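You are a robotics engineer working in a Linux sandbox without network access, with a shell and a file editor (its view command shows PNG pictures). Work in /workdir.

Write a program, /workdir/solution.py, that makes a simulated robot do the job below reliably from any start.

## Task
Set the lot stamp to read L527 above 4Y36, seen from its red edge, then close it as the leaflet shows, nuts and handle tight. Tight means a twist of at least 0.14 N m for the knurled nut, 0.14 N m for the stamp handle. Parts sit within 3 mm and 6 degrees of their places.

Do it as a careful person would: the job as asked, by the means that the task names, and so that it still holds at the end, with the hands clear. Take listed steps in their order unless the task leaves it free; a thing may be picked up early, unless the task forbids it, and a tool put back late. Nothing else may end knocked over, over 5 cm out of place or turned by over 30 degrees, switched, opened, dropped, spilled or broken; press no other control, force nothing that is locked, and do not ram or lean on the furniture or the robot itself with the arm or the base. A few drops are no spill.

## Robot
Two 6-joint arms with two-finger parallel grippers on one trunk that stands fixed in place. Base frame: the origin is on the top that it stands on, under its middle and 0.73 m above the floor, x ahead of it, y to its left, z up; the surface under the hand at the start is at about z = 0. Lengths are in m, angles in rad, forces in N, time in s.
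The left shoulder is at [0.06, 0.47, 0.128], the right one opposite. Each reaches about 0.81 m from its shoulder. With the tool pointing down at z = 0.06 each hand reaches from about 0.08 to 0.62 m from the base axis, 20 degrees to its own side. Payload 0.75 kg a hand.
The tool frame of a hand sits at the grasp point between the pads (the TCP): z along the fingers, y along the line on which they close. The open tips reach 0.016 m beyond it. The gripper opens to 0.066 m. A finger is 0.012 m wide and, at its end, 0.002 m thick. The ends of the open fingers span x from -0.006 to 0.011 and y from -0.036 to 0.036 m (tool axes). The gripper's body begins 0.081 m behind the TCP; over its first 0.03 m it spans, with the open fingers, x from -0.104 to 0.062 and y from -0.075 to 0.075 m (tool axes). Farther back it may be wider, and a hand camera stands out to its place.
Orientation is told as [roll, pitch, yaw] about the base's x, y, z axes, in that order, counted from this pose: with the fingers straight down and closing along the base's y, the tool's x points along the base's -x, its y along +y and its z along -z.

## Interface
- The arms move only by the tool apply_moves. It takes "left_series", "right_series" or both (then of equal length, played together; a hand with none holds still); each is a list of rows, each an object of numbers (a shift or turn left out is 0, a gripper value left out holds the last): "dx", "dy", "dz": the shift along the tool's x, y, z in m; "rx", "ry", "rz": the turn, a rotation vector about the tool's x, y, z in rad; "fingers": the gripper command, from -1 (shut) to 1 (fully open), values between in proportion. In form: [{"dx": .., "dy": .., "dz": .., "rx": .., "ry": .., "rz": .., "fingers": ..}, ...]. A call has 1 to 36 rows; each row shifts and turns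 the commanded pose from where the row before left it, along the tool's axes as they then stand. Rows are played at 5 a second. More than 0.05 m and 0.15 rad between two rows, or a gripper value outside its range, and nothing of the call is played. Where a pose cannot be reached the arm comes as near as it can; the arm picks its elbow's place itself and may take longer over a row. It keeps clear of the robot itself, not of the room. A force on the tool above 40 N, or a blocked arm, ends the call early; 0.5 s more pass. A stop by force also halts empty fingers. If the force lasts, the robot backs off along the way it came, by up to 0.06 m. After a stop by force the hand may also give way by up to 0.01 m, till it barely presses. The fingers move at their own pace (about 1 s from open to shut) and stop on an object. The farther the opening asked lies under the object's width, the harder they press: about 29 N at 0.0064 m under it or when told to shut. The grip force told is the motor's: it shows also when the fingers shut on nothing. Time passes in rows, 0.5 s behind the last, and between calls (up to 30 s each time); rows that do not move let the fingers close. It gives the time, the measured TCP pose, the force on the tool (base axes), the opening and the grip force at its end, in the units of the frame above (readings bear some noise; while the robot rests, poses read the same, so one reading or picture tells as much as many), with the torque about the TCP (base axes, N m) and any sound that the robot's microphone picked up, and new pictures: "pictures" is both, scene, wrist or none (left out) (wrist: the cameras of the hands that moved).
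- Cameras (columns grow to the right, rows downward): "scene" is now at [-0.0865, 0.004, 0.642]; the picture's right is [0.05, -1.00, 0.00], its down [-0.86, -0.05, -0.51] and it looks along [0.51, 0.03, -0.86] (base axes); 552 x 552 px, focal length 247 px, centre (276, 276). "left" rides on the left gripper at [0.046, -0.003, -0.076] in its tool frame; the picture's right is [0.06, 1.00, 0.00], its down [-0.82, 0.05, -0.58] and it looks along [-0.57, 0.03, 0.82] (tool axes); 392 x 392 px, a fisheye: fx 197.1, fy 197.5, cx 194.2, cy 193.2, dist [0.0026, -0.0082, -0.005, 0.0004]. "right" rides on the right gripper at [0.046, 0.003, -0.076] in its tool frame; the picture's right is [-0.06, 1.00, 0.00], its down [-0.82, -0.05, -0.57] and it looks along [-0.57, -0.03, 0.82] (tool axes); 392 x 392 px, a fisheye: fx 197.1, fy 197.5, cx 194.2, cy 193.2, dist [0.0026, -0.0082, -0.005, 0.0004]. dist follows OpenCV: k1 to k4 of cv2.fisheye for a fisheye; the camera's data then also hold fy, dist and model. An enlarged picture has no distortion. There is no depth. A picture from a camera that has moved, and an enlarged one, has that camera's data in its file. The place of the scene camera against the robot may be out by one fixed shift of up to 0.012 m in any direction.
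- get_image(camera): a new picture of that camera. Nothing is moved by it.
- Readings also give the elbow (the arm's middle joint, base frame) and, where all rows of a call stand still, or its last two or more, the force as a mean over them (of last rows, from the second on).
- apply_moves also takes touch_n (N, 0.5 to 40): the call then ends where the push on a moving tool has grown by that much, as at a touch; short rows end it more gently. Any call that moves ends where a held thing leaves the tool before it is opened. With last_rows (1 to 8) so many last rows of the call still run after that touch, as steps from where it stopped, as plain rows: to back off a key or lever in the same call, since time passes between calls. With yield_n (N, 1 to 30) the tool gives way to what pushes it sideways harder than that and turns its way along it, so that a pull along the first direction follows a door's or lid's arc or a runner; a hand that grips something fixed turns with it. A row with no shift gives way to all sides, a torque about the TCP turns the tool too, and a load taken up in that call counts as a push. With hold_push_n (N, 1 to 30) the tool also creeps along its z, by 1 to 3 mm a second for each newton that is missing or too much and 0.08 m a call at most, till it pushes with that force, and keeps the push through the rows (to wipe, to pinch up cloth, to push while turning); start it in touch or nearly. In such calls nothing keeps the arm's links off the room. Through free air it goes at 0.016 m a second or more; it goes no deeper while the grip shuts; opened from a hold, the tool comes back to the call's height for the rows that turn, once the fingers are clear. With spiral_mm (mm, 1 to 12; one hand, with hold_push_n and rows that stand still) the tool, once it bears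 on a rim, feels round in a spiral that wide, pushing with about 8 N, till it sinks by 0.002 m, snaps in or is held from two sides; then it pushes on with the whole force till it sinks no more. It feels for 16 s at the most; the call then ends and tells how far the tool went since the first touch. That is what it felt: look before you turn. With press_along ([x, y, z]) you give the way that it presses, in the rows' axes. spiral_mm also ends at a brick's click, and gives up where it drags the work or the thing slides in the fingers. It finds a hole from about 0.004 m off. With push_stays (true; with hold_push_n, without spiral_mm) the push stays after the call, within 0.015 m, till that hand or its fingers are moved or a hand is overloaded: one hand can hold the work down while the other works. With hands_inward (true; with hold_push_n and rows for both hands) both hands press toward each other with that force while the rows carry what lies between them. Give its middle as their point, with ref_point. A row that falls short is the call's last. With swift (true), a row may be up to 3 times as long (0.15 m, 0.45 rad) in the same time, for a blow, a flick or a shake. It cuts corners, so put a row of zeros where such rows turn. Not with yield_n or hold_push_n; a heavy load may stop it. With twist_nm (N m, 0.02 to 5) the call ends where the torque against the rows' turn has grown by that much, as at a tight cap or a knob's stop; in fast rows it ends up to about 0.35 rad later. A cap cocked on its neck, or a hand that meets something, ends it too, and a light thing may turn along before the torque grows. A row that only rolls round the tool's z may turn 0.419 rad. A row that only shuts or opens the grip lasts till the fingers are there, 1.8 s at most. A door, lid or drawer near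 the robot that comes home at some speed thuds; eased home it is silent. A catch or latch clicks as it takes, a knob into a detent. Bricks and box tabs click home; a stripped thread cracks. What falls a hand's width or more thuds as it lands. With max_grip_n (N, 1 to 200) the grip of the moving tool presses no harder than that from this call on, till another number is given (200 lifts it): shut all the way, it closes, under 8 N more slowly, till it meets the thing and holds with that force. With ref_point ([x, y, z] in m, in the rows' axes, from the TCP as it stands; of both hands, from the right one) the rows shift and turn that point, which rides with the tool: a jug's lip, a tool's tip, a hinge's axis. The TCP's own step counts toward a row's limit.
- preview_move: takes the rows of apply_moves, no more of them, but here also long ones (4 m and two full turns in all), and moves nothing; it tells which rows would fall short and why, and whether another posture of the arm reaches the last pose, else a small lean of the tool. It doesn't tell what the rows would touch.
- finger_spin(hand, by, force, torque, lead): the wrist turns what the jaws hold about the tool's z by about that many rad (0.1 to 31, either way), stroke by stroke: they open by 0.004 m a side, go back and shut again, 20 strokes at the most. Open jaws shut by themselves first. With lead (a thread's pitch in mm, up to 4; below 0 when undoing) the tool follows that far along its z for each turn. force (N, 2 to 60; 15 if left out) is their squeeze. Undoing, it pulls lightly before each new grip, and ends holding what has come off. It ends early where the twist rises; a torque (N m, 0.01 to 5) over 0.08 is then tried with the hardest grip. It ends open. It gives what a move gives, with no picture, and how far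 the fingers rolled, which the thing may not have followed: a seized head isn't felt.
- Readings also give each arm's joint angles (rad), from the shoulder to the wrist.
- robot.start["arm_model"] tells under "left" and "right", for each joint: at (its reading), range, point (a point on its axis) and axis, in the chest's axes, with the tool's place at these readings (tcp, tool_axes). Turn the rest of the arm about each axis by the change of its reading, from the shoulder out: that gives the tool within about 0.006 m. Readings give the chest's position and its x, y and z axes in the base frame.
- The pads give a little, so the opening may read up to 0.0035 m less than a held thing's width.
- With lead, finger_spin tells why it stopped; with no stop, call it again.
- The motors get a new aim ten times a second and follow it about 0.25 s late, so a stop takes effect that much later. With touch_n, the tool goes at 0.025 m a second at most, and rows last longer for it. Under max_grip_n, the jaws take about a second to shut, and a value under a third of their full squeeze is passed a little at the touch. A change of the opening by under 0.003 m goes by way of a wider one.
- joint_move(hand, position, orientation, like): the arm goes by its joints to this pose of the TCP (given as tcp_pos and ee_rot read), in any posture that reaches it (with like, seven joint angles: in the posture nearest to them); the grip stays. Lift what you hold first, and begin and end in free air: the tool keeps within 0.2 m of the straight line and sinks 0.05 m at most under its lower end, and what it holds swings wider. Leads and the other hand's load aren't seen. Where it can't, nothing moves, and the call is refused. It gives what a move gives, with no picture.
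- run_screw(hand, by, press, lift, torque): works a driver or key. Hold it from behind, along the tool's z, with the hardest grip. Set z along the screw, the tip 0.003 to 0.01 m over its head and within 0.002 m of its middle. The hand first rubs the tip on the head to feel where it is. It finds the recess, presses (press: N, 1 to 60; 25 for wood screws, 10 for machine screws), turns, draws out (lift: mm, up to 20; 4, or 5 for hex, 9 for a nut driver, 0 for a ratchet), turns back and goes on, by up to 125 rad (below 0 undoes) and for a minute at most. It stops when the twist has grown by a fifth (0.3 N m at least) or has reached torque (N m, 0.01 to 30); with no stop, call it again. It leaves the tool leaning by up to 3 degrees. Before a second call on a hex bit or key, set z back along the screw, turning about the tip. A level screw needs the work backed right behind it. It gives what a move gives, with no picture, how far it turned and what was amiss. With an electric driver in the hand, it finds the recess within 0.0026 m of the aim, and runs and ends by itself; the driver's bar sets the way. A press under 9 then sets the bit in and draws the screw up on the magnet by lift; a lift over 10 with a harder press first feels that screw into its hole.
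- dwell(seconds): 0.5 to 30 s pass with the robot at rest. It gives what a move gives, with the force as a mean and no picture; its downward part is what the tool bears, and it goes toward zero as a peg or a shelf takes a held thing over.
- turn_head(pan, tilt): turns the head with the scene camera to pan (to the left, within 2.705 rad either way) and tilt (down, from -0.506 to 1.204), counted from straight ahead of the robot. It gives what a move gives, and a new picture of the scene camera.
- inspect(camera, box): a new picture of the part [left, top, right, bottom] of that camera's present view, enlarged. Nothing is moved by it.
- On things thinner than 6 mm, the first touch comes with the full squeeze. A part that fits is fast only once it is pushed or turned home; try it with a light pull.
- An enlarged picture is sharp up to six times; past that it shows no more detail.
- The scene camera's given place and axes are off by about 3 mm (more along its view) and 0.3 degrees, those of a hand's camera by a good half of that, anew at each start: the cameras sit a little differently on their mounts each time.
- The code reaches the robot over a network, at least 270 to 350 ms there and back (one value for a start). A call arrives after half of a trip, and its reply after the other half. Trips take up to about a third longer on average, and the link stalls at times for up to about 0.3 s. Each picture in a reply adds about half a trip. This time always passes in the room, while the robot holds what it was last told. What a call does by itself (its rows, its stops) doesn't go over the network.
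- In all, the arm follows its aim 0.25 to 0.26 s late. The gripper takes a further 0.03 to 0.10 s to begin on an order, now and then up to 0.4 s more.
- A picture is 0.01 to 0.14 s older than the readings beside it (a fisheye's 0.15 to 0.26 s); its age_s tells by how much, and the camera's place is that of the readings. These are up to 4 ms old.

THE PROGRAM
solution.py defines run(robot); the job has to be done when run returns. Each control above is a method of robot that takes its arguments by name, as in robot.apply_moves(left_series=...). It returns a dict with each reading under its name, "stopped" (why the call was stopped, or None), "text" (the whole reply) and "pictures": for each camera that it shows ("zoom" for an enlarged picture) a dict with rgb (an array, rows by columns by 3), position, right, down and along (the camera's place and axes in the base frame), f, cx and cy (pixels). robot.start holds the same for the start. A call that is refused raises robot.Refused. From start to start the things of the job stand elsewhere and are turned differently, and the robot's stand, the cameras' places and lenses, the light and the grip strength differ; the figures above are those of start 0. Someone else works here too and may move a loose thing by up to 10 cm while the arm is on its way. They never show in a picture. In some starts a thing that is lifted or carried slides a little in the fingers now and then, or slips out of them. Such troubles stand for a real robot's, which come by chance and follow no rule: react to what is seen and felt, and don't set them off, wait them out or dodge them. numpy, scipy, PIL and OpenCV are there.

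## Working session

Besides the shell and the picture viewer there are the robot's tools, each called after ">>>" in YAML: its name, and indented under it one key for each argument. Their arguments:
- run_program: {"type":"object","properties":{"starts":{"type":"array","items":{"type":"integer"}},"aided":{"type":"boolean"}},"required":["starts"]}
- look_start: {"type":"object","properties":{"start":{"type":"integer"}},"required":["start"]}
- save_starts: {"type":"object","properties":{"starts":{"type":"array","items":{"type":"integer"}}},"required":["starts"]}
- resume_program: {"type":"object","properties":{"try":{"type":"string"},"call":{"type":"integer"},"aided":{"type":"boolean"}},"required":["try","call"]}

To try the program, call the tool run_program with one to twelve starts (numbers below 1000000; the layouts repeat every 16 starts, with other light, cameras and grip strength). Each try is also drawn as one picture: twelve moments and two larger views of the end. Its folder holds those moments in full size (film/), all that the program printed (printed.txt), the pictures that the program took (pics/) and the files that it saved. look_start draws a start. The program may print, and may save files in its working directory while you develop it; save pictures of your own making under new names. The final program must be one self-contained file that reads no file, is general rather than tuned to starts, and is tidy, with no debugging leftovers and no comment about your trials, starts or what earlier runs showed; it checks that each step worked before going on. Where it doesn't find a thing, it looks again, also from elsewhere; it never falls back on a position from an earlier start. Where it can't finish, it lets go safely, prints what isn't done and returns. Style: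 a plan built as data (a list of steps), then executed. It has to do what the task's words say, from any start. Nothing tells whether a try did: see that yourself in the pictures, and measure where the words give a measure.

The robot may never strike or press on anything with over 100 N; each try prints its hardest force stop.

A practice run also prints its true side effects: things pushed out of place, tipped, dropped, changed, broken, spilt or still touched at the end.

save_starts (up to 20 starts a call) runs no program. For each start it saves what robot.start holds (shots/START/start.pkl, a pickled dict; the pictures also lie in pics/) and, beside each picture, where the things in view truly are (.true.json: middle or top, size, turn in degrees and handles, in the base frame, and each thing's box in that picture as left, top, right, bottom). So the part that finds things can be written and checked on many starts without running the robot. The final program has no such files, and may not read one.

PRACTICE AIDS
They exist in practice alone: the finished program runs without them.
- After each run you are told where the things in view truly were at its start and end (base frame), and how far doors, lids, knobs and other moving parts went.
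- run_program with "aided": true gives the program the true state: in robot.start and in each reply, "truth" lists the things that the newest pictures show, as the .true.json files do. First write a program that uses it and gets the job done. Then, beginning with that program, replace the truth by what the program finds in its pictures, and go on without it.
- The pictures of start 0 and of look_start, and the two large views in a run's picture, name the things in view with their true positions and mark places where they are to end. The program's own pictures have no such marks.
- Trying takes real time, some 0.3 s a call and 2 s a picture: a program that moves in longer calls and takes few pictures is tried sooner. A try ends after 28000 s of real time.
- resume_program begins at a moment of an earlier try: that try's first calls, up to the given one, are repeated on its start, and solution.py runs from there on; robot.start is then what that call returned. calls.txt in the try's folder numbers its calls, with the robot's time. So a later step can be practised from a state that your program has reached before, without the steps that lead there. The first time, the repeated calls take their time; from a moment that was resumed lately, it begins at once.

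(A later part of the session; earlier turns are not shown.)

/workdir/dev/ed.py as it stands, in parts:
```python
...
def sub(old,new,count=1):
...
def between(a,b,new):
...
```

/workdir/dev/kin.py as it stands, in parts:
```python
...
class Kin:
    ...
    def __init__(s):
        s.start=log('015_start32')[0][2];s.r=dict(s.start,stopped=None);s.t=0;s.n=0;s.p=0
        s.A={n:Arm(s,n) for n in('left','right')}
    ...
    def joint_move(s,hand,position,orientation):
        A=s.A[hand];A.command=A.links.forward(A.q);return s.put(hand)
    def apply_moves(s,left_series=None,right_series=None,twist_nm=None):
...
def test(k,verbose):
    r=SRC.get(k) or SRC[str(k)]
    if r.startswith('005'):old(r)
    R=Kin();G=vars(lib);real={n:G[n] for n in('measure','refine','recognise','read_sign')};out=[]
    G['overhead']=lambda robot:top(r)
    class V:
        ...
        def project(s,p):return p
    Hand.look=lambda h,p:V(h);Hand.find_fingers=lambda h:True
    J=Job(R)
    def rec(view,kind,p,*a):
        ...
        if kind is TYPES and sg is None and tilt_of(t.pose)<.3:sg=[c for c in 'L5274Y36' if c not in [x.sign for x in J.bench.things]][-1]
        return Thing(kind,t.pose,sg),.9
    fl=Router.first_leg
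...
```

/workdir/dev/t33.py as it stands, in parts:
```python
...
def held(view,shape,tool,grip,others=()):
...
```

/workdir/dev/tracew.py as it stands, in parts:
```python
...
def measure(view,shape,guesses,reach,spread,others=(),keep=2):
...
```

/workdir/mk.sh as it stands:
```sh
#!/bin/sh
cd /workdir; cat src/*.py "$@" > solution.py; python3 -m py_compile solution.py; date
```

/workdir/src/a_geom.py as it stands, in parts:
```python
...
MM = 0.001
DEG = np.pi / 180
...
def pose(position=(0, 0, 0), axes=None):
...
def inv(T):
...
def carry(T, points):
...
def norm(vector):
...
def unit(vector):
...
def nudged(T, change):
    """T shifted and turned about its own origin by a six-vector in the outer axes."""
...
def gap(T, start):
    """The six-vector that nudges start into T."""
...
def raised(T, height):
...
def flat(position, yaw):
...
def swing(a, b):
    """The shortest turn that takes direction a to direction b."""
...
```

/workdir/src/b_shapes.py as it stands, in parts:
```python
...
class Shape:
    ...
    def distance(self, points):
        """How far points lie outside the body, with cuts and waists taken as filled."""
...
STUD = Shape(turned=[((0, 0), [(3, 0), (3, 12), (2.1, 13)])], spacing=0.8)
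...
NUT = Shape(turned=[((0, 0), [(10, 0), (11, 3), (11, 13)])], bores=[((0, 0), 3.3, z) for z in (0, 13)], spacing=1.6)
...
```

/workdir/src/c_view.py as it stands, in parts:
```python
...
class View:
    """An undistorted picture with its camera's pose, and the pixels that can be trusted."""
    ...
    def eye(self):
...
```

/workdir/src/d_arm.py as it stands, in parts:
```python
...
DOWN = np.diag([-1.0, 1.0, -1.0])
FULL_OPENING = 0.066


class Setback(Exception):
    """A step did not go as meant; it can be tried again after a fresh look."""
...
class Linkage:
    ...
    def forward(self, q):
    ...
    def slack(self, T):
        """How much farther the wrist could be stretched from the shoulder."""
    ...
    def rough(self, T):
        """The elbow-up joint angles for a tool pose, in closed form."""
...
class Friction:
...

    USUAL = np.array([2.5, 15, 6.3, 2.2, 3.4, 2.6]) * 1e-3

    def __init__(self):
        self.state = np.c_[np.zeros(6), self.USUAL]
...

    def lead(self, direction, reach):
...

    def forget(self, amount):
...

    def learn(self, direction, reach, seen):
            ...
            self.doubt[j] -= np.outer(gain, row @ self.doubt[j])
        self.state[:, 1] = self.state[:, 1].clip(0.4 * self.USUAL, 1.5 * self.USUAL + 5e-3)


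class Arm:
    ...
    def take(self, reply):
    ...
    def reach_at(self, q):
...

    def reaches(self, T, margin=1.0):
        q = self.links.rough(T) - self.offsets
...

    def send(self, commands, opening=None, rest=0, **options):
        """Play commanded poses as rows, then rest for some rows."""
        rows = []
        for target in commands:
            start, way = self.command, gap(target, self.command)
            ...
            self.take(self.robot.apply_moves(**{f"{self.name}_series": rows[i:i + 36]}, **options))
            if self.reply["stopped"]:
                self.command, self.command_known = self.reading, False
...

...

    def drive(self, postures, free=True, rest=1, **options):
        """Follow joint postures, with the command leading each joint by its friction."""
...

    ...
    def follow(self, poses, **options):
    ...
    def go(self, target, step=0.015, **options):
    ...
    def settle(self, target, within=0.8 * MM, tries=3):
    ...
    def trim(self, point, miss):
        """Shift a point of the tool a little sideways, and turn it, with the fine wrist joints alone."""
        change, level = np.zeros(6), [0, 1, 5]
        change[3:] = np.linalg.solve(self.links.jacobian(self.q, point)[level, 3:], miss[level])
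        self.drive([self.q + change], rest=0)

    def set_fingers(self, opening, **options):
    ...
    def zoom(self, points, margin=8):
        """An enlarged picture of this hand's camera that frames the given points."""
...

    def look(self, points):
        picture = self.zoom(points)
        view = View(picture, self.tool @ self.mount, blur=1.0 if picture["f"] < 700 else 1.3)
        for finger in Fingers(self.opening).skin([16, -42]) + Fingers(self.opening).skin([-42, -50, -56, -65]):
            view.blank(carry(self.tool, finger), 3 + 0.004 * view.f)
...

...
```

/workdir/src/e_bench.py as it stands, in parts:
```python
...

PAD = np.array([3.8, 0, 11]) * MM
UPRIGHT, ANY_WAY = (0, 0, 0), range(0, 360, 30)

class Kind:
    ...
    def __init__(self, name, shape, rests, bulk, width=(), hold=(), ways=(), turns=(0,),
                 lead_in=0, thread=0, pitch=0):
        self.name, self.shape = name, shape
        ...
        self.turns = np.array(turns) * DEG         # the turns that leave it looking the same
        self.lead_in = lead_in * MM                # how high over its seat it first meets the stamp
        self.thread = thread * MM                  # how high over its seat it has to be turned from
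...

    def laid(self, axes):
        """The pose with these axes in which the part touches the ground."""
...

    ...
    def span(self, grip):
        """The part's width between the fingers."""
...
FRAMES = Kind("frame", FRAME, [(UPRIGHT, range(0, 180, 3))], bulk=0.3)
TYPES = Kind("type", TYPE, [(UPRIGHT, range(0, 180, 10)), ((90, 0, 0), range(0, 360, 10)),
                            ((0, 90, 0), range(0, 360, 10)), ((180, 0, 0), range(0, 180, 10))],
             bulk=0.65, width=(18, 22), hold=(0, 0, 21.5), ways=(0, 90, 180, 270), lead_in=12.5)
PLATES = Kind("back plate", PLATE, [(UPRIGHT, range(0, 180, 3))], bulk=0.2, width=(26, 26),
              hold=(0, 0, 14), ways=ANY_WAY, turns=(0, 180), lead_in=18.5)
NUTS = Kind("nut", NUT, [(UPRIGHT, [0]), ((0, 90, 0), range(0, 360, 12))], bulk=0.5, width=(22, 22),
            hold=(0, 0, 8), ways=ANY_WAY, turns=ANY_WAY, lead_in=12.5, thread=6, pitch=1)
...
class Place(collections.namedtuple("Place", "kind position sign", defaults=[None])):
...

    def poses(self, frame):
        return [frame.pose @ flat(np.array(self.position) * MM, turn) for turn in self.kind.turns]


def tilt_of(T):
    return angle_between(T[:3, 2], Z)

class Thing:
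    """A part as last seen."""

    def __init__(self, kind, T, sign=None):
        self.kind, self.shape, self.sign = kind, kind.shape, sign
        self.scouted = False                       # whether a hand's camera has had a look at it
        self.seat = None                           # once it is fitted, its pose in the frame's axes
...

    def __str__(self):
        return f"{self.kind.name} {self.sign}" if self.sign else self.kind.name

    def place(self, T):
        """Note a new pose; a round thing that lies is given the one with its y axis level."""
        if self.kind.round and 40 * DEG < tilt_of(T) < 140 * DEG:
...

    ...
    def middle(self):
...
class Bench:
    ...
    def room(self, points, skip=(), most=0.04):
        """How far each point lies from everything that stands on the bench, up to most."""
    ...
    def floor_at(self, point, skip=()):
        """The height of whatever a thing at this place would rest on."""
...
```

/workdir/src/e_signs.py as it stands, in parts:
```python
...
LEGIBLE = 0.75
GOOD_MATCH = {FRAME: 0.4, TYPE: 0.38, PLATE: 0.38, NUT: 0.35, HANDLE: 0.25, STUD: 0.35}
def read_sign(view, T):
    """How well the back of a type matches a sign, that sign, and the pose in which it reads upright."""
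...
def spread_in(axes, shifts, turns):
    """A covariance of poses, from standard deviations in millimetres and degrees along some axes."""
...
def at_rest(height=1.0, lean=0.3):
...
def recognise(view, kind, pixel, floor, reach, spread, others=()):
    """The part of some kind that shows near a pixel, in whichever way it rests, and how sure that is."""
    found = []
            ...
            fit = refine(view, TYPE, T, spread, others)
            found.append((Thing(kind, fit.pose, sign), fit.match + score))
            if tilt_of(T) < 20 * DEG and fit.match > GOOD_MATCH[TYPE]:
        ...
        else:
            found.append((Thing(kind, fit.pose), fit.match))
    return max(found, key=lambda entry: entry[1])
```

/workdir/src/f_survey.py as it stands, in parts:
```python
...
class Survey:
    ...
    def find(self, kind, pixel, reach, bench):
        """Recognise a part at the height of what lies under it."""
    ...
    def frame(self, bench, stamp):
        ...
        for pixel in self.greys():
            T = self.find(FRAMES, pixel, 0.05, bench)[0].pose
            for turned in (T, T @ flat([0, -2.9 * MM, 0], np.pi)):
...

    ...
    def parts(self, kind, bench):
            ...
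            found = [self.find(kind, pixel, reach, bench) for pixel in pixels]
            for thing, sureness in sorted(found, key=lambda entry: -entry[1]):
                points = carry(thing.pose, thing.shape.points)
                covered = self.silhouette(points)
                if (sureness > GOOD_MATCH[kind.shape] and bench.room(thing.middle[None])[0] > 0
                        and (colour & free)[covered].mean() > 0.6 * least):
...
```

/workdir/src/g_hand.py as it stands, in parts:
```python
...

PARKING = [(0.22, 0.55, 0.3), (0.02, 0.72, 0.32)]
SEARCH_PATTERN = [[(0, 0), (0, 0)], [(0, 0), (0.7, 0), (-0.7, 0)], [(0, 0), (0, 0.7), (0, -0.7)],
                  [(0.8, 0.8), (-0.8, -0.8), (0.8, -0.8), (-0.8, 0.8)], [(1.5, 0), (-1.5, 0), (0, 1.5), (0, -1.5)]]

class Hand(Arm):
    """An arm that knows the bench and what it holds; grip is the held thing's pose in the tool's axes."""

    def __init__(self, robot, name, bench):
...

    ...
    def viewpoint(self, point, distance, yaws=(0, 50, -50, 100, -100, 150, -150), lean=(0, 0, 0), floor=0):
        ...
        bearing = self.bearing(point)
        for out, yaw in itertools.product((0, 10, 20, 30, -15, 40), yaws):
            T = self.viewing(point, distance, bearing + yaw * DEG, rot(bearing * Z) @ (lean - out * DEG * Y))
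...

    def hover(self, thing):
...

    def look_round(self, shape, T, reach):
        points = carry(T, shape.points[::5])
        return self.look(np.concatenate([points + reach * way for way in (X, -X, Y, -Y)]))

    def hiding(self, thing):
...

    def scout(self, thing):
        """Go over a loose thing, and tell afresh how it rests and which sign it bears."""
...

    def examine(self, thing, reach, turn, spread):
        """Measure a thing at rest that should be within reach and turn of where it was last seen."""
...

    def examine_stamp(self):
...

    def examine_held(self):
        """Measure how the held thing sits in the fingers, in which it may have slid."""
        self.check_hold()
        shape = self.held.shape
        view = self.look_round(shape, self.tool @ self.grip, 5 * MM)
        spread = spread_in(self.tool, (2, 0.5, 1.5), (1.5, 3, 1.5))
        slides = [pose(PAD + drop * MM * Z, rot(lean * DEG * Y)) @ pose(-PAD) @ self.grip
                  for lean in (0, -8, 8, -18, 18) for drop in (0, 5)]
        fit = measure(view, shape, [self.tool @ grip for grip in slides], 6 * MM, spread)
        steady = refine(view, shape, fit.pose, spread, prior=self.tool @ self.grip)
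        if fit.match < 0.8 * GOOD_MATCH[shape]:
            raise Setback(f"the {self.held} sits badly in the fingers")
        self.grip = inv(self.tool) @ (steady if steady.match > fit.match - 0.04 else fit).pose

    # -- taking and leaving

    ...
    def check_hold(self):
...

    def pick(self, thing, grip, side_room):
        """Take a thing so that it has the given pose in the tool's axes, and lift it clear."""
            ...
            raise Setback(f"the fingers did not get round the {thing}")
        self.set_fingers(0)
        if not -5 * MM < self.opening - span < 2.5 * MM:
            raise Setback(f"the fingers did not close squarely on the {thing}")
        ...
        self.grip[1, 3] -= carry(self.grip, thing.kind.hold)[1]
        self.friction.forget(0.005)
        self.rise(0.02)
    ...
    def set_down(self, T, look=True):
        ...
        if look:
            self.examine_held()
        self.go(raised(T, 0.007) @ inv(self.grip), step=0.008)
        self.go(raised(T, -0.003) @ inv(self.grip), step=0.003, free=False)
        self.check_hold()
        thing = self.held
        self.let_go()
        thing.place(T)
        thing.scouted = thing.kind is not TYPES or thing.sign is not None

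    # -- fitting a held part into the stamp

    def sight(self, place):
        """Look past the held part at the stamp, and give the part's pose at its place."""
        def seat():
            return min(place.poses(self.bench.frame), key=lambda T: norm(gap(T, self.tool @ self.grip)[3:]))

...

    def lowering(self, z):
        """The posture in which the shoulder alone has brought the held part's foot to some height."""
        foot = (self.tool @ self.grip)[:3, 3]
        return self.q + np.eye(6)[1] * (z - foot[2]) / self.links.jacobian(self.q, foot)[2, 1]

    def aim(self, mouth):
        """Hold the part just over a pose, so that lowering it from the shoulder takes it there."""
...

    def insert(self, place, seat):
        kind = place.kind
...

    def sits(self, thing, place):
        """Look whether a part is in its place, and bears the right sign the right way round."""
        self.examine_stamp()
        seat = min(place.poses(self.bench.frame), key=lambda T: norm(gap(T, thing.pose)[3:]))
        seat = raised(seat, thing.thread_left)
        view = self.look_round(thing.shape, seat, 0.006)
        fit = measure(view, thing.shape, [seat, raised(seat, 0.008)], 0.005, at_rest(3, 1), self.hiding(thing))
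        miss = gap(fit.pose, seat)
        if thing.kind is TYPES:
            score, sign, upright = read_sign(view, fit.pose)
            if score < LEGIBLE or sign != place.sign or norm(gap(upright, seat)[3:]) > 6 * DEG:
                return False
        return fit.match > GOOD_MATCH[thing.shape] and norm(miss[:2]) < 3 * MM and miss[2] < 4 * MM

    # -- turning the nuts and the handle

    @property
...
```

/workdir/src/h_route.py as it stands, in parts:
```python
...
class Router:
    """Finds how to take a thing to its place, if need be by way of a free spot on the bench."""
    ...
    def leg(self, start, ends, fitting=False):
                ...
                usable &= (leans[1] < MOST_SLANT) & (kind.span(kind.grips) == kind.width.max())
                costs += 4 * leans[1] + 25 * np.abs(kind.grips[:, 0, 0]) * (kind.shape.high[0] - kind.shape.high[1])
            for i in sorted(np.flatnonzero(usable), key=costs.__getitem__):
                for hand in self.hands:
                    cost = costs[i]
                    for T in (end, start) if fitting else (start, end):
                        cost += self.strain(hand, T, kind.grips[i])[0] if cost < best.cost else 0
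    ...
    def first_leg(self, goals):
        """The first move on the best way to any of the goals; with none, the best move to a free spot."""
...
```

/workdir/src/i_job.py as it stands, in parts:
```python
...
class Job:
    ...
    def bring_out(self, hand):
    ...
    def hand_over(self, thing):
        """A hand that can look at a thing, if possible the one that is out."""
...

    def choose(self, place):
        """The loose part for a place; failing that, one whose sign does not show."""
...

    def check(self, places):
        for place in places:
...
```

```bash
cd /workdir/dev && cp -r ../src ../src_bak1 && cat > /tmp/e1.py <<'EOF'
from ed import *
# ---- D: arm
sub('''        self.state[:, 1] = self.state[:, 1].clip(0.4 * self.USUAL, 1.5 * self.USUAL + 5e-3)
''','''        self.state[:, 0] = self.state[:, 0].clip(-self.MOST_OFFSET, self.MOST_OFFSET)
        self.state[:, 1] = self.state[:, 1].clip(0.4 * self.USUAL, 1.5 * self.USUAL + 5e-3)
''')
sub('''    USUAL = np.array([2.5, 15, 6.3, 2.2, 3.4, 2.6]) * 1e-3
''','''    USUAL = np.array([2.5, 15, 6.3, 2.2, 3.4, 2.6]) * 1e-3
    MOST_OFFSET = np.array([10, 50, 30, 10, 15, 10]) * 1e-3
''')
between('    def reaches(self, T, margin=1.0):','    def send(','''    def clears_base(self, q):
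        """Whether the hand keeps as far from the arm's own base as the robot demands."""
        T = self.links.forward(q)
        outward = (T[:3, 3] - self.links.shoulder) * [1, 1, 0]
        lean = -np.arcsin(T[:3, 2] @ unit(outward))
        return norm(outward) > np.interp(abs(q[5]), [0, 0.5, 1], [0.14, 0.168, 0.178]) - 0.045 * lean

    def reaches(self, T, margin=1.0):
        q = self.links.rough(T) - self.offsets
        low, high = self.links.limits.T
        close_in = norm((T[:3, 3] - self.links.shoulder)[:2]) < 0.25
        return (self.links.slack(T) > 0.012 * margin and abs(q[3]) < 2.2 and q[4] > 0.25
                and np.all((q > low + 0.1 * margin) & (q < high - 0.1 * margin))
                and (not close_in or self.clears_base(q) and self.clears_base(q + self.offsets)))

''')
between('            if self.reply["stopped"]:','    def drive(','''            trouble = self.trouble()
            if trouble:
                self.command, self.command_known = self.reading, False
                self.friction.forget(0.01)
                raise (Snug if "torque grew" in trouble else Setback)(f"the {self.name} arm {trouble}")

    def trouble(self):
        lag = gap(self.command, self.reading)
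        if self.reply["stopped"]:
            return str(self.reply["stopped"])
        if "out of reach" in self.reply["text"] or norm(lag[:3]) > 0.07 or norm(lag[3:]) > 0.5:
            return "fell short of its aim"
        return None

    def renew_command(self):
        """Rows count from the commanded pose; where that is not known, set it anew."""
        if not self.command_known:
            T = self.links.forward(self.q + self.friction.lead(0, self.reach_at(self.q)))
            angles = Rotation.from_matrix(T[:3, :3] @ DOWN).as_euler("xyz")
            self.take(self.robot.joint_move(hand=self.name, position=T[:3, 3].tolist(), orientation=angles.tolist()))
            self.command, self.command_known = T, True

''')
sub('''    def look(self, points):
        picture = self.zoom(points)
        view = View(picture, self.tool @ self.mount, blur=1.0 if picture["f"] < 700 else 1.3)
''','''    def look(self, points, grain=0):
        """A view of some points without the fingers, blurred till detail of the size of grain is gone."""
        picture = self.zoom(points)
        camera = self.tool @ self.mount
        scale = picture["f"] / norm(points.mean(0) - camera[:3, 3])
        view = View(picture, camera, blur=max(1.0 if picture["f"] < 700 else 1.3, grain * scale))
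''')
sub('PARKING = [(0.22, 0.55, 0.3)','PARKING = [(0.24, 0.58, 0.3)')
between('SEARCH_PATTERN =','\n\nclass Hand','''SEARCH_PATTERN = [[(0, 0), (0, 0)], [(0, 0), (0.7, 0)], [(0, 0), (-0.7, 0)], [(0, 0.7), (0, -0.7)],
                  [(0.8, 0.8), (-0.8, -0.8)], [(0.8, -0.8), (-0.8, 0.8)], [(1.5, 0), (-1.5, 0)], [(0, 1.5), (0, -1.5)]]
''')
sub('itertools.product((0, 10, 20, 30, -15, 40), yaws)','itertools.product((0, 10, 20, 30, -15, -30, 40), yaws)')
sub('''    def look_round(self, shape, T, reach):
        points = carry(T, shape.points[::5])
        return self.look(np.concatenate([points + reach * way for way in (X, -X, Y, -Y)]))
''','''    def look_round(self, shape, T, reach, grain=0):
        points = carry(T, shape.points[::5])
        return self.look(np.concatenate([points + reach * way for way in (X, -X, Y, -Y)]), grain)
''')
# ---- A
sub('''lead_in=0, thread=0, pitch=0):''','''play=(1, 3, 1), lead_in=0, thread=0, pitch=0):''')
sub('''        self.lead_in = lead_in * MM ''','''        self.play = play                           # by how many degrees it may turn in the fingers
        self.lead_in = lead_in * MM ''')
sub('ways=(0, 90, 180, 270), lead_in=12.5)','ways=(0, 90, 180, 270), play=(0.4, 0.5, 0.4), lead_in=12.5)')
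sub('turns=(0, 180), lead_in=18.5)','turns=(0, 180), play=(1, 3, 4), lead_in=18.5)')
between('    def examine_held(self):','    # -- taking and leaving','''    def examine_held(self):
        """Measure how the held thing sits in the fingers, in which it may have slid."""
        self.check_hold()
        kind = self.held.kind
        view = self.look_round(kind.shape, self.tool @ self.grip, 5 * MM, grain=0.24 * MM)
        spread = spread_in(self.tool, (2, 0.6, 2), kind.play)
        twists = (0, -2, 2, -4, 4, -7, 7, -10, 10) if kind is PLATES else (0,)
        slides = [self.tool @ pose(drop * MM * Z) @ self.grip @ flat([0, 0, 0], twist * DEG)
                  for twist in twists for drop in (0, 3, 6, -3)]
        fit = measure(view, kind.shape, slides, 5 * MM, spread)
        if fit.match < 0.8 * GOOD_MATCH[kind.shape]:
            raise Setback(f"the {self.held} sits badly in the fingers")
        self.grip = inv(self.tool) @ fit.pose

''')
between('''        self.set_fingers(0)
        if not -5 * MM''','''        self.friction.forget(0.005)''','''        self.close_on(thing)
''')
sub('''    def pick(self, thing, grip, side_room):''','''    def close_on(self, thing):
        """Shut the fingers. They square a type up, and their opening tells which of its sides they hold."""
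        self.set_fingers(0)
        kind, grip = thing.kind, inv(self.tool) @ thing.pose
        if kind is TYPES:
            across = grip[:3, :3] @ np.rint(grip[1, :3])
            grip = pose(PAD, swing(unit(across), Y)) @ pose(-PAD) @ grip
            if thing.sign is None and abs(self.opening + PAD_GIVE - kind.span(grip)) > 2 * MM:
                grip = grip @ flat([0, 0, 0], 90 * DEG)
        if abs(self.opening + PAD_GIVE - kind.span(grip)) > 3 * MM:
            raise Setback(f"the fingers did not close squarely on the {thing}")
        grip[1, 3] -= carry(grip, kind.hold)[1]
        self.held, self.grip = thing, grip

    def pick(self, thing, grip, side_room):''')
sub('''PAD = np.array([3.8, 0, 11]) * MM
''','''PAD, PAD_GIVE = np.array([3.8, 0, 11]) * MM, 1.2 * MM
''')
# ---- F
between('    def scout(self, thing):','    def examine(self','''    def make_out(self, thing):
        """What shows of a loose thing near where it is thought to be, resting in whichever way."""
        view = self.look_round(thing.shape, thing.pose, 0.022)
        floor = carry(thing.pose, thing.kind.skin)[:, 2].min()
        spread = at_rest(4, 4 if thing.kind is PLATES else 1)
        found = []
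        for z in floor + np.array([0, -7, 7, -14]) * MM:
            if not found or z > -4 * MM and found[-1].match < 1.7 * GOOD_MATCH[thing.shape]:
                pixel = view.project(thing.middle)
                found.append(recognise(view, thing.kind, pixel, z, 0.018, spread, self.hiding(thing)))
        return max(found, key=Thing.sureness)

    def scout(self, thing):
        """Go over a loose thing, and tell afresh how it rests and which sign it bears."""
        self.hover(thing)
        seen = self.make_out(thing)
        if seen.sureness() < GOOD_MATCH[thing.shape]:
            raise Setback(f"the {thing} is not where it was")
        thing.pose, thing.sign, thing.scouted = seen.pose, seen.sign, True

''')
sub('''    def __init__(self, kind, T, sign=None):
        self.kind, self.shape, self.sign = kind, kind.shape, sign
''','''    def __init__(self, kind, T, match=0.0, sign=None, legibility=0.0):
        self.kind, self.shape, self.sign = kind, kind.shape, sign
        self.match, self.legibility = match, legibility
''')
sub('''    def place(self, T):
        """Note a new''','''    def sureness(self):
        return self.match + self.legibility

    def place(self, T):
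        """Note a new''')
sub('in whichever way it rests, and how sure that is."""','in whichever way it rests."""')
sub('found.append((Thing(kind, fit.pose, sign), fit.match + score))','found.append(Thing(kind, fit.pose, fit.match, sign, score))')
sub('''            found.append((Thing(kind, fit.pose), fit.match))
    return max(found, key=lambda entry: entry[1])''','''            found.append(Thing(kind, fit.pose, fit.match))
    return max(found, key=Thing.sureness)''')
sub('for thing, sureness in sorted(found, key=lambda entry: -entry[1]):','for thing in sorted(found, key=Thing.sureness, reverse=True):')
sub('if (sureness > GOOD_MATCH[kind.shape] and','if (thing.sureness() > GOOD_MATCH[kind.shape] and')
# ---- C
between('    def aim(self, mouth):','    def insert(self','''    def sinking(self, z):
        """The posture in which the shoulder and the wrist have brought the foot straight down to some height."""
        foot, change = (self.tool @ self.grip)[:3, 3], np.zeros(6)
        ways, joints = [0, 1, 2, 5], [1, 3, 4, 5]
        jacobian = self.links.jacobian(self.q + self.offsets, foot)[np.ix_(ways, joints)]
        change[joints] = np.linalg.solve(jacobian, [0, 0, z - foot[2], 0])
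        return self.q + change

    def aim(self, mouth):
        """Hold the part just over a pose, so that lowering it from the shoulder takes it there."""
        over = raised(mouth, 3.5 * MM) @ inv(self.grip)
        self.go(over, step=0.008)
        self.settle(over, within=1.2 * MM, tries=2)
        for _ in range(10):
            landing = self.links.forward(self.lowering(mouth[2, 3]) + self.offsets) @ self.grip
            miss = gap(mouth, landing)
            miss[5] *= not self.held.kind.round
            if not -2 * MM < gap(self.tool, over)[2] < 3.5 * MM:
                self.follow([over])
            elif norm(miss[:2]) > 0.35 * MM or abs(miss[5]) * self.held.shape.high[0] > 0.25 * MM:
                self.trim(landing[:3, 3], 0.8 * miss)
            else:
                break

    def push_home(self, seat):
        """Lower the part for as long as it gives way; tells whether it went in."""
        kind = self.held.kind
        height, aimed, posture = kind.lead_in, kind.lead_in - 5 * MM, self.lowering
        while True:
            self.drive(np.linspace(self.q, posture(seat[2, 3] + aimed), 5)[1:], free=False)
            before, height = height, gap(self.tool @ self.grip, seat)[2]
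            if not kind.thread + 1.5 * MM < height < before - 1.5 * MM:
                return height + FLEX * max(0, height - aimed) < (kind.lead_in + kind.thread) / 2
            aimed, posture = max(height - 7 * MM, kind.thread - 2 * MM), self.sinking

''')
sub('''PARKING = [(0.24''','''FLEX = 0.4  # a blocked arm reads lower than it is, by this share of the way that it has left to go
PARKING = [(0.24''')
sub('''self.links.jacobian(self.q, foot)[2, 1]''','''self.links.jacobian(self.q + self.offsets, foot)[2, 1]''')
sub('''self.links.jacobian(self.q, point)[level, 3:]''','''self.links.jacobian(self.q + self.offsets, point)[level, 3:]''')
# ---- E
between('    def sits(self, thing, place):','    # -- turning the nuts','''    def sits(self, thing, place):
        """Look whether a part is in its place, and bears the right sign the right way round."""
        if thing.kind is not PLATES:
            self.examine_stamp()
        seat = raised(place.nearest(self.bench.frame, thing.pose), thing.thread_left)
        view = self.look_round(thing.shape, seat, 0.006)
        fit = measure(view, thing.shape, [seat, raised(seat, 0.008)], 0.005, at_rest(3, 1), self.hiding(thing))
        miss = gap(fit.pose, seat)
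        if thing.kind is TYPES:
            score, sign, upright = read_sign(view, fit.pose)
            if score < LEGIBLE or sign != place.sign or norm(gap(upright, seat)[3:]) > 6 * DEG:
                return False
        return (fit.match > GOOD_MATCH[thing.shape] and norm(miss[:2]) < 4 * MM and miss[2] < 4 * MM
                and tilt_of(fit.pose) < 3 * DEG)

''')
sub('''        return [frame.pose @ flat(np.array(self.position) * MM, turn) for turn in self.kind.turns]
''','''        return [frame.pose @ flat(np.array(self.position) * MM, turn) for turn in self.kind.turns]

    def nearest(self, frame, T):
        return min(self.poses(frame), key=lambda seat: norm(gap(seat, T)[3:]))
''')
sub('''    def poses(self, frame):''','''    def __str__(self):
        return self.kind.named(self.sign)

    def poses(self, frame):''')
sub('''        return f"{self.kind.name} {self.sign}" if self.sign else self.kind.name''','''        return self.kind.named(self.sign)''')
sub('''    def laid(self, axes):''','''    def named(self, sign):
        return f"{self.name} {sign}" if sign else self.name

    def laid(self, axes):''')
between('''        def seat():
''','    def lowering(','''        self.examine_held()
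        self.examine_stamp()
        seat = place.nearest(self.bench.frame, self.tool @ self.grip)
        if place.kind is NUTS:
            fit = measure(self.look_round(STUD, seat, 0.008), STUD, [seat], 1.5 * MM,
                          spread_in(np.eye(3), (0.6, 0.6, 0.1), (0.1, 0.1, 0.1)), [(NUT, self.held.pose)])
            if fit.match > GOOD_MATCH[STUD]:
                return fit.pose
        return seat

''')
between('    def choose(self, place):','    def check(self','''    def hunt(self, place):
        """Search the stamp with a hand's camera for a part that the head has not found."""
        bench, kind = self.bench, place.kind
        hand = self.hand_over(bench.frame)
        hand.hover(bench.frame)
        spots = carry(bench.frame.pose, np.array(list(itertools.product(range(-66, 67, 33), (-30, 0, 30), [0]))) * MM)
        hunches = [raised(place.poses(bench.frame)[0], kind.thread)]
        hunches += [pose(spot + bench.floor_at(spot) * Z) for spot in spots]
        for T in hunches:
            thing = hand.make_out(Thing(kind, T))
            if thing.sign == place.sign and thing.sureness() > 1.6 * GOOD_MATCH[kind.shape]:
                break
            if thing.sign is None and thing.match > 0.65 and bench.room(thing.middle[None])[0] > 2 * MM:
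                break
        else:
            raise Setback(f"the {place} is not to be seen")
        bench.things.append(thing)
        return thing

    def choose(self, place):
        """The loose part for a place; failing that, one whose sign does not show or may have been misread."""
        spot = place.poses(self.bench.frame)[0][:3, 3]
        things = [thing for thing in self.bench.loose if thing.kind is place.kind
                  and (thing.sign == place.sign or not thing.scouted
                       or thing.sign is None and tilt_of(thing.pose) > 30 * DEG)]
        things.sort(key=lambda thing: (thing.sign != place.sign, thing.legibility, norm(thing.middle - spot)))
        return things[0] if things else self.hunt(place)

    def in_the_way(self, place, wanted):
        """Some other loose thing that lies where a part has to go."""
        kind = place.kind
        body = np.concatenate([kind.shape.middle + share * (kind.skin - kind.shape.middle) for share in (0.3, 0.7, 1)])
        points = carry(place.poses(self.bench.frame)[0], body)
        return next((other for other in self.bench.loose if other is not wanted
                     and other.shape.distance(carry(inv(other.pose), points)).min() < 3 * MM), None)

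    def confirm(self, thing, place):
        """Count a part that is at its place as fitted if it looks so, or else find out how it lies."""
        frame = self.bench.frame
        if self.out.sits(thing, place):
            thing.pose = raised(place.nearest(frame, thing.pose), thing.thread_left)
            thing.seat, self.fitted[place] = inv(frame.pose) @ thing.pose, thing
        else:
            self.out.scout(thing)

    def fit(self, place):
        """Take the right part to its place, turning it or passing it on by way of the bench where need be."""
        for _ in range(16):
            if place in self.fitted:
                return self.fitted[place]
            wanted = self.choose(place)
            thing = self.in_the_way(place, wanted) or wanted
            goals = place.poses(self.bench.frame) if thing is wanted else []
            if not thing.scouted:
                self.hand_over(thing).scout(thing)
            else:
                leg = Router(self.hands, thing, whim=min(0.5 * self.attempt, 2), seed=self.attempt).first_leg(goals)
                hand = self.bring_out(leg.hand)
                hand.pick(thing, leg.grip, leg.side_room)
                if leg.fitting:
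                    hand.insert(place, leg.target)
                else:
                    hand.set_down(leg.target)
            for _ in range(2):
                if goals and place not in self.fitted and norm(gap(thing.pose, goals[0])[:3]) < 0.02:
                    self.confirm(thing, place)
        raise Setback(f"the {place} does not get to its place")

''')
# ---- B
sub('''                costs += 4 * leans[1] +''','''                costs += 20 * leans[1] +''')
sub('''                    cost = costs[i]
''','''                    slack = hand.links.slack(end @ inv(kind.grips[i])) if fitting else np.inf
                    cost = costs[i] + np.interp(slack, [0.008, 0.02, 0.045], [20, 6, 0])
''')
EOF
python3 /tmp/e1.py 2>&1 | tail -3 || true; cp /tmp/e1.py ./_e.py; git status 2>/dev/null | head -1; diff -rq ../src ../src_bak1
```

```text
  File "/tmp/e1.py", line 1, in <module>
    from ed import *
ModuleNotFoundError: No module named 'ed'
```

```bash
cd /workdir/dev && python3 _e.py && sed -i 's/return Thing(kind,t.pose,sg),.9/return Thing(kind,t.pose,.9,sg,.9*bool(sg))/; s/Hand.look=lambda h,p:V(h)/Hand.look=lambda h,p,g=0:V(h)/; s/s.r=dict(s.start,stopped=None)/s.r=dict(s.start,stopped=None,text="")/' kin.py && python3 - <<'EOF'
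from ed import *
sub('T = self.find(FRAMES, pixel, 0.05, bench)[0].pose','T = self.find(FRAMES, pixel, 0.05, bench).pose')
EOF
cat sv.py | head -30; (python3 kin.py 0 1 2 3 4 5 6 7 > /tmp/k0.txt 2>&1 & python3 kin.py 8 9 10 11 12 13 14 15 > /tmp/k1.txt 2>&1; wait); cat /tmp/k0.txt /tmp/k1.txt
```

```text
from lib import *
import time
SIGN=dict(two='2',three='3',four='4',five='5',six='6',seven='7',eight='8',nine='9',l='L',y='Y',m='M')
RUNS=[f'015_start{s}' for s in (32,34,36,38,39,40,41,42,43,47)]
class Replay:
    def __init__(s,run,after=0):
        F=sorted(glob.glob(f'/workdir/runs/{run}/pics/*.png'),key=lambda p:int(os.path.basename(p).split('_')[0]))
        i=[i for i,f in enumerate(F) if 'scene' in f and not os.path.basename(f).startswith('000')][after];s.F=iter(F[i:])
    def turn_head(s,**k):return {'pictures':{'scene':pic(next(s.F))}}
    def inspect(s,**k):return {'pictures':{'zoom':pic(next(s.F))}}
def top(run,after=0):
    c=f'/tmp/top_{run}_{after}.pkl'
    if not os.path.exists(c):
        v=overhead(Replay(run,after));pickle.dump((dict(rgb=v.rgb.clip(0,255).round().astype(np.uint8),f=v.f,cx=v.centre[0]+.5,cy=v.centre[1]+.5),v.camera),open(c,'wb'))
    return View(*pickle.load(open(c,'rb')))
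def alltruth(run):
    out=[]
    for n,k,r in log(run):
        tr=r.get('truth') or [];tr=tr['things'] if isinstance(tr,dict) else tr
        for t in tr:
            if 'centre' in t and not any(o['name']==t['name'] and norm(np.subtract(o['centre'],t['centre']))<.004 for o in out):out.append(t)
    return out
def old(run):
    c=f'/tmp/top_{run}_0.pkl'
    if os.path.exists(c):return
    M=mosaic(pics(run));camera=pose(M["position"], np.stack([-Y, -X, -Z], axis=1));cy,cx=(BENCH_HIGH-camera[:2,3])*OVERHEAD_SCALE;h,w=((BENCH_HIGH-BENCH_LOW)*OVERHEAD_SCALE).astype(int);j=dict(f=camera[2,3]*OVERHEAD_SCALE,cx=cx,cy=cy)
    j['rgb']=cv2.warpPerspective(M['rgb'],lens_matrix(j)@camera[:3,:3].T@camera_pose(M)[:3,:3]@np.linalg.inv(lens_matrix(M)),(w,h),flags=cv2.INTER_CUBIC);pickle.dump((j,camera),open(c,'wb'))
0 views [8, 8] t142 calls 29 pics 19 cpu 17 L:L | FAIL set the L: the left arm fell short of its aim
1 views [2, 8] t97 calls 18 pics 10 cpu 34 FAIL calibrate the other arm: the left arm fell short of its aim
2 views [8, 8] t142 calls 29 pics 19 cpu 13 L:L | FAIL set the L: the left arm fell short of its aim
3 views [8, 8] t622 calls 220 pics 111 cpu 31 L:L | 5:L | 2:L | 7:L | 4:L | Y:L | 3:L | typ:L>(0.30 0.00)/45,45 | 6:L | bac:R>(0.15 0.12)/15,15 | bac:L | nut:L | FAIL run down the first nut: the left arm fell short of its aim
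4 views [8, 7] t783 calls 267 pics 123 cpu 25 L:L | 5:L | 2:L | 7:L | 4:L | Y:L | 3:L | 6:L | bac:R | nut:L | l3.4 | nut:R | FAIL run down the second nut: the right arm fell short of its aim
5 views [2, 8] t98 calls 18 pics 10 cpu 20 FAIL calibrate the other arm: the left arm fell short of its aim
6 views [8, 8] t852 calls 296 pics 126 cpu 27 L:L>(0.25 0.00) | L:R | 5:L>(0.25 0.00) | 5:R | 2:L>(0.25 0.00)/15,15 | 2:R | 7:L>(0.25 0.00) | 7:R | 4:L>(0.25 0.00) | 4:R | Y:L>(0.25 0.00) | Y:R | 3:L>(0.25 0.00) | 3:R | 6:L>(0.25 0.00) | 6:R | bac:R | nut:R | FAIL run down the first nut: the right arm fell short of its aim
7 views [7, 8] t813 calls 280 pics 125 cpu 23 L:L | 5:L | 2:L | 7:L>(0.34 0.02)/15,15 | 7:L | 4:L | Y:L | 3:L | 6:L | bac:R | nut:R | r3.8 | nut:L | FAIL run down the second nut: the left arm fell short of its aim
8 views [2, 8] t98 calls 18 pics 10 cpu 18 FAIL calibrate the other arm: the left arm fell short of its aim
9 views [8, 7] t693 calls 246 pics 117 cpu 35 L:L | 5:L | 2:L | typ:L>(0.25 0.01) 5s | typ:R>(0.27 0.00)/45,45 | 7:L | 4:L | Y:L | 3:L | 6:L | bac:R>(0.15 -0.04) | bac:L | nut:R>(0.26 0.00) | nut:L | FAIL run down the first nut: the left arm fell short of its aim
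10 views [8, 7] t823 calls 277 pics 120 cpu 26 L:L | 5:L | 2:L | typ:L>(0.35 0.03)/45,45 | 7:L | 4:L | Y:R | 3:L | 6:L | bac:R | nut:L>(0.32 -0.01)/15,15 | nut:L | l3.6 | FAIL run down the second nut: the left arm fell short of its aim
11 views [8, 7] t678 calls 245 pics 116 cpu 24 L:L>(0.27 0.00)/15,15 | L:L | 5:L | 2:L | 7:L | 4:L | Y:L>(0.27 0.00)/45,45 | Y:L | typ:L>(0.27 0.00)/45,45 | 3:L | 6:L | bac:L | nut:R>(0.26 0.00) | nut:L | FAIL run down the first nut: the left arm fell short of its aim
Traceback (most recent call last):
  File "/workdir/dev/kin.py", line 68, in <module>
    for a in sys.argv[1:]:test(int(a),len(sys.argv)==2)
                          ~~~~^^^^^^^^^^^^^^^^^^^^^^^^^
  File "/workdir/dev/kin.py", line 33, in test
    r=SRC.get(k) or SRC[str(k)]
                    ~~~^^^^^^^^
KeyError: '12'
```

```bash
cd /workdir/dev && sed -i "s/A=s.A\[hand\];A.command=A.links.forward(A.q);return s.put(hand)/A=s.A[hand];A.command=pose(position,Rotation.from_euler('xyz',orientation).as_matrix()@DOWN);return s.put(hand)/" kin.py && cat more.json; (python3 kin.py 0 1 2 3 4 5 6  > /tmp/k0.txt 2>&1 & python3 kin.py 7 8 9 10 11 13 15 > /tmp/k1.txt 2>&1; wait); cat /tmp/k0.txt /tmp/k1.txt
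```

```text
0 views [8, 8] t142 calls 29 pics 19 cpu 17 L:L | FAIL set the L: the left arm fell short of its aim
1 views [2, 8] t97 calls 18 pics 10 cpu 34 FAIL calibrate the other arm: the left arm fell short of its aim
2 views [8, 8] t142 calls 29 pics 19 cpu 11 L:L | FAIL set the L: the left arm fell short of its aim
3 views [8, 8] t622 calls 220 pics 111 cpu 29 L:L | 5:L | 2:L | 7:L | 4:L | Y:L | 3:L | typ:L>(0.30 0.00)/45,45 | 6:L | bac:R>(0.15 0.12)/15,15 | bac:L | nut:L | FAIL run down the first nut: the left arm fell short of its aim
4 views [8, 7] t781 calls 266 pics 123 cpu 23 L:L | 5:L | 2:L | 7:L | 4:L | Y:L | 3:L | 6:L | bac:R | nut:L | l3.4 | nut:R | FAIL run down the second nut: the right arm fell short of its aim
5 views [2, 8] t98 calls 18 pics 10 cpu 22 FAIL calibrate the other arm: the left arm fell short of its aim
6 views [8, 8] t853 calls 296 pics 126 cpu 31 L:L>(0.25 0.00) | L:R | 5:L>(0.25 0.00) | 5:R | 2:L>(0.25 0.00)/15,15 | 2:R | 7:L>(0.25 0.00) | 7:R | 4:L>(0.25 0.00) | 4:R | Y:L>(0.25 0.00) | Y:R | 3:L>(0.25 0.00) | 3:R | 6:L>(0.25 0.00) | 6:R | bac:R | nut:R | FAIL run down the first nut: the right arm fell short of its aim
7 views [7, 8] t806 calls 276 pics 125 cpu 23 L:L | 5:L | 2:L | 7:L>(0.34 0.02)/15,15 | 7:L | 4:L | Y:L | 3:L | 6:L | bac:R | nut:R | r3.8 | nut:L | FAIL run down the second nut: the left arm fell short of its aim
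8 views [2, 8] t98 calls 18 pics 10 cpu 15 FAIL calibrate the other arm: the left arm fell short of its aim
9 views [8, 7] t691 calls 245 pics 117 cpu 32 L:L | 5:L | 2:L | typ:L>(0.25 0.01) 4s | typ:R>(0.27 0.00)/45,45 | 7:L | 4:L | Y:L | 3:L | 6:L | bac:R>(0.15 -0.04) | bac:L | nut:R>(0.26 0.00) | nut:L | FAIL run down the first nut: the left arm fell short of its aim
10 views [8, 7] t823 calls 277 pics 120 cpu 25 L:L | 5:L | 2:L | typ:L>(0.35 0.03)/45,45 | 7:L | 4:L | Y:R | 3:L | 6:L | bac:R | nut:L>(0.32 -0.01)/15,15 | nut:L | l3.6 | FAIL run down the second nut: the left arm fell short of its aim
11 views [8, 7] t678 calls 245 pics 116 cpu 23 L:L>(0.27 0.00)/15,15 | L:L | 5:L | 2:L | 7:L | 4:L | Y:L>(0.27 0.00)/45,45 | Y:L | typ:L>(0.27 0.00)/45,45 | 3:L | 6:L | bac:L | nut:R>(0.26 0.00) | nut:L | FAIL run down the first nut: the left arm fell short of its aim
13 views [8, 5] t112 calls 20 pics 13 cpu 17 FAIL calibrate the other arm: the right arm fell short of its aim
15 views [6, 8] t786 calls 278 pics 120 cpu 35 L:L>(0.25 0.00) | L:R | 5:R | 2:L>(0.25 0.00) | 2:R | 7:L>(0.25 0.00) | 7:R | 4:R | Y:L>(0.25 0.00) | Y:R | 3:L>(0.25 0.00) | 3:R | 6:R | bac:R>(0.16 0.03)/15,15 | bac:R | nut:R | FAIL run down the first nut: the right arm fell short of its aimcat: more.json: No such file or directory
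```

```bash
cd /workdir/dev && python3 - <<'EOF'
from ed import *
between('        rows = []\n        for target in commands:','    def trouble(self):','''        aims = [self.command]
        for target in commands:
            start, way = aims[-1], gap(target, aims[-1])
            count = int(max(norm(way[:3]) / 0.048, norm(way[3:]) / 0.145)) + 1
            aims += [nudged(start, way * (i + 1) / count) for i in range(count)]
        rows = [dict(zip(("dx", "dy", "dz", "rx", "ry", "rz"), map(float, gap(inv(a) @ b, np.eye(4)))))
                for a, b in zip(aims, aims[1:])] + [{} for _ in range(rest)]
        if opening is not None:
            rows[0]["fingers"] = float(np.clip(2 * opening / FULL_OPENING - 1, -1, 1))
        for i in range(0, len(rows), MOST_ROWS):
            self.take(self.robot.apply_moves(**{f"{self.name}_series": rows[i:i + MOST_ROWS]}, **options))
            self.command = aims[:i + MOST_ROWS + 1][-1]
            trouble = self.trouble()
            if trouble:
                self.command, self.command_known = self.reading, False
                self.friction.forget(0.01)
                raise (Snug if "torque grew" in trouble else Setback)(f"the {self.name} arm {trouble}")

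''')
sub('FULL_OPENING = 0.066\n','FULL_OPENING, MOST_ROWS = 0.066, 36\n')
EOF
(python3 kin.py 0 1 2 3 4 5 6  > /tmp/k0.txt 2>&1 & python3 kin.py 7 8 9 10 11 13 15 > /tmp/k1.txt 2>&1; wait); cat /tmp/k0.txt /tmp/k1.txt
```

```text
0 views [8, 8] t1464 calls 491 pics 165 cpu 42 L:L | 5:L>(0.21 0.03)/15,15 | 5:R | 2:L>(0.21 0.03) | 2:R | 7:R | 4:L>(0.22 0.05) | 4:R | Y:L>(0.22 0.05) | Y:R | 3:L>(0.22 0.05) | 3:R | 6:L>(0.22 0.05) | 6:R | bac:R | nut:R | r5.2 | nut:R | r5.2 | han:R | r5.2
1 views [7, 8] t1340 calls 451 pics 160 cpu 50 L:L | 5:L | 2:L | 7:L | 4:L>(0.28 0.05) | 4:R | Y:R | typ:L>(0.28 0.03) 4s | typ:L>(0.28 0.05)/45,45 | 3:L | 6:L | bac:R | nut:R | r3.5 | nut:R | r5.2 | han:R | r5.2
2 views [8, 8] t1474 calls 491 pics 165 cpu 33 L:L | 5:L/15,15 | 2:L>(0.27 0.00) | 2:R | 7:L>(0.27 0.00) | 7:R | 4:L | Y:L>(0.27 0.00)/30,30 | Y:R | 3:L>(0.27 0.00) | 3:R | 6:L>(0.27 0.00) | 6:R | bac:R | nut:R>(0.26 0.00) | nut:L | l5.2 | nut:R | r5.2 | han:R | r5.2
3 views [8, 8] t1379 calls 464 pics 160 cpu 35 L:L | 5:L | 2:L | 7:L | 4:L | Y:L | 3:L | typ:L>(0.30 0.00)/45,45 | 6:L | bac:R>(0.15 0.12)/15,15 | bac:L | nut:L | l5.2 | nut:R>(0.26 0.00) 2s | nut:L/15,15 2s | l5.2 | han:R>(0.25 0.00) | han:L | l5.2
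4 views [8, 7] t1225 calls 410 pics 149 cpu 26 L:L | 5:L | 2:L | 7:L | 4:L | Y:L | 3:L | 6:L | bac:R | nut:L | l3.4 | nut:R | r5.2 | han:R | r5.2
5 views [7, 8] t1360 calls 478 pics 163 cpu 35 L:L | 5:L | 2:L | 7:L | 4:L | Y:L | 3:L>(0.27 0.00) | 3:R | 6:L>(0.27 0.00) | 6:R | bac:R | nut:R | r2.0 | nut:R | r5.2 | han:R | r5.2
6 views [8, 8] t1529 calls 515 pics 171 cpu 35 L:L>(0.25 0.00) | L:R | 5:L>(0.25 0.00) | 5:R | 2:L>(0.25 0.00)/15,15 | 2:R | 7:L>(0.25 0.00) | 7:R | 4:L>(0.25 0.00) | 4:R | Y:L>(0.25 0.00) | Y:R | 3:L>(0.25 0.00) | 3:R | 6:L>(0.25 0.00) | 6:R | bac:R | nut:R | r5.2 | nut:R | r5.2 | han:R | r5.2
7 views [7, 8] t1251 calls 421 pics 151 cpu 37 L:L | 5:L | 2:L | 7:L>(0.34 0.02)/15,15 | 7:L | 4:L | Y:L | 3:L | 6:L | bac:R | nut:R | r3.8 | nut:L | l5.2 | han:R | r5.2
8 views [7, 8] t1242 calls 410 pics 148 cpu 28 L:L | 5:L | 2:R | 7:L | 4:L | Y:L | 3:L | 6:L | bac:R | nut:R | r4.0 | nut:R | r5.2 | han:R | r5.2
9 views [8, 7] t1419 calls 479 pics 163 cpu 38 L:L | 5:L | 2:L | typ:L>(0.25 0.01) 4s | typ:R>(0.27 0.00)/45,45 | 7:L | 4:L | Y:L | 3:L | 6:L | bac:R>(0.15 -0.04) | bac:L | nut:R>(0.26 0.00) | nut:L | l5.2 | nut:R | r5.2 | han:R>(0.27 -0.01) | han:L | l5.2
10 views [8, 7] t1317 calls 441 pics 156 cpu 31 L:L | 5:L | 2:L | typ:L>(0.35 0.03)/45,45 | 7:L | 4:L | Y:R | 3:L | 6:L | bac:R | nut:L>(0.32 -0.01)/15,15 | nut:L | l3.6 | nut:R | r5.2 | han:R | r5.2
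11 views [8, 7] t1437 calls 491 pics 165 cpu 27 L:L>(0.27 0.00)/15,15 | L:L | 5:L | 2:L | 7:L | 4:L | Y:L>(0.27 0.00)/45,45 | Y:L | typ:L>(0.27 0.00)/45,45 | 3:L | 6:L | bac:L | nut:R>(0.26 0.00) | nut:L | l5.2 | nut:R>(0.26 0.00) | nut:L | l5.2 | han:R>(0.27 0.00) | han:L | l5.2
13 views [8, 7] t1440 calls 482 pics 165 cpu 34 L:L | 5:L | typ:L>(0.27 0.02)/45,45 | typ:L>(0.28 -0.06)/60,30 s3 | 2:R | 7:L | 4:L | Y:L | 3:L | 6:L>(0.27 0.02) | 6:R | bac:R | nut:L>(0.28 0.00)/15,15 | nut:L | l5.2 | nut:R>(0.28 -0.00) | nut:L | l5.2 | han:R | r4.0
15 views [6, 8] t1516 calls 520 pics 171 cpu 39 L:L>(0.25 0.00) | L:R | 5:R | 2:L>(0.25 0.00) | 2:R | 7:L>(0.25 0.00) | 7:R | 4:R | Y:L>(0.25 0.00) | Y:R | 3:L>(0.25 0.00) | 3:R | 6:R | bac:R>(0.16 0.03)/15,15 | bac:R | nut:R | r5.2 | nut:L>(0.26 0.00) | nut:R | r3.1 | han:R | r5.2
```

```bash
cd /workdir && ./mk.sh dev/logw.py dev/tracew.py
```

```text
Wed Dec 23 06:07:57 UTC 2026
```

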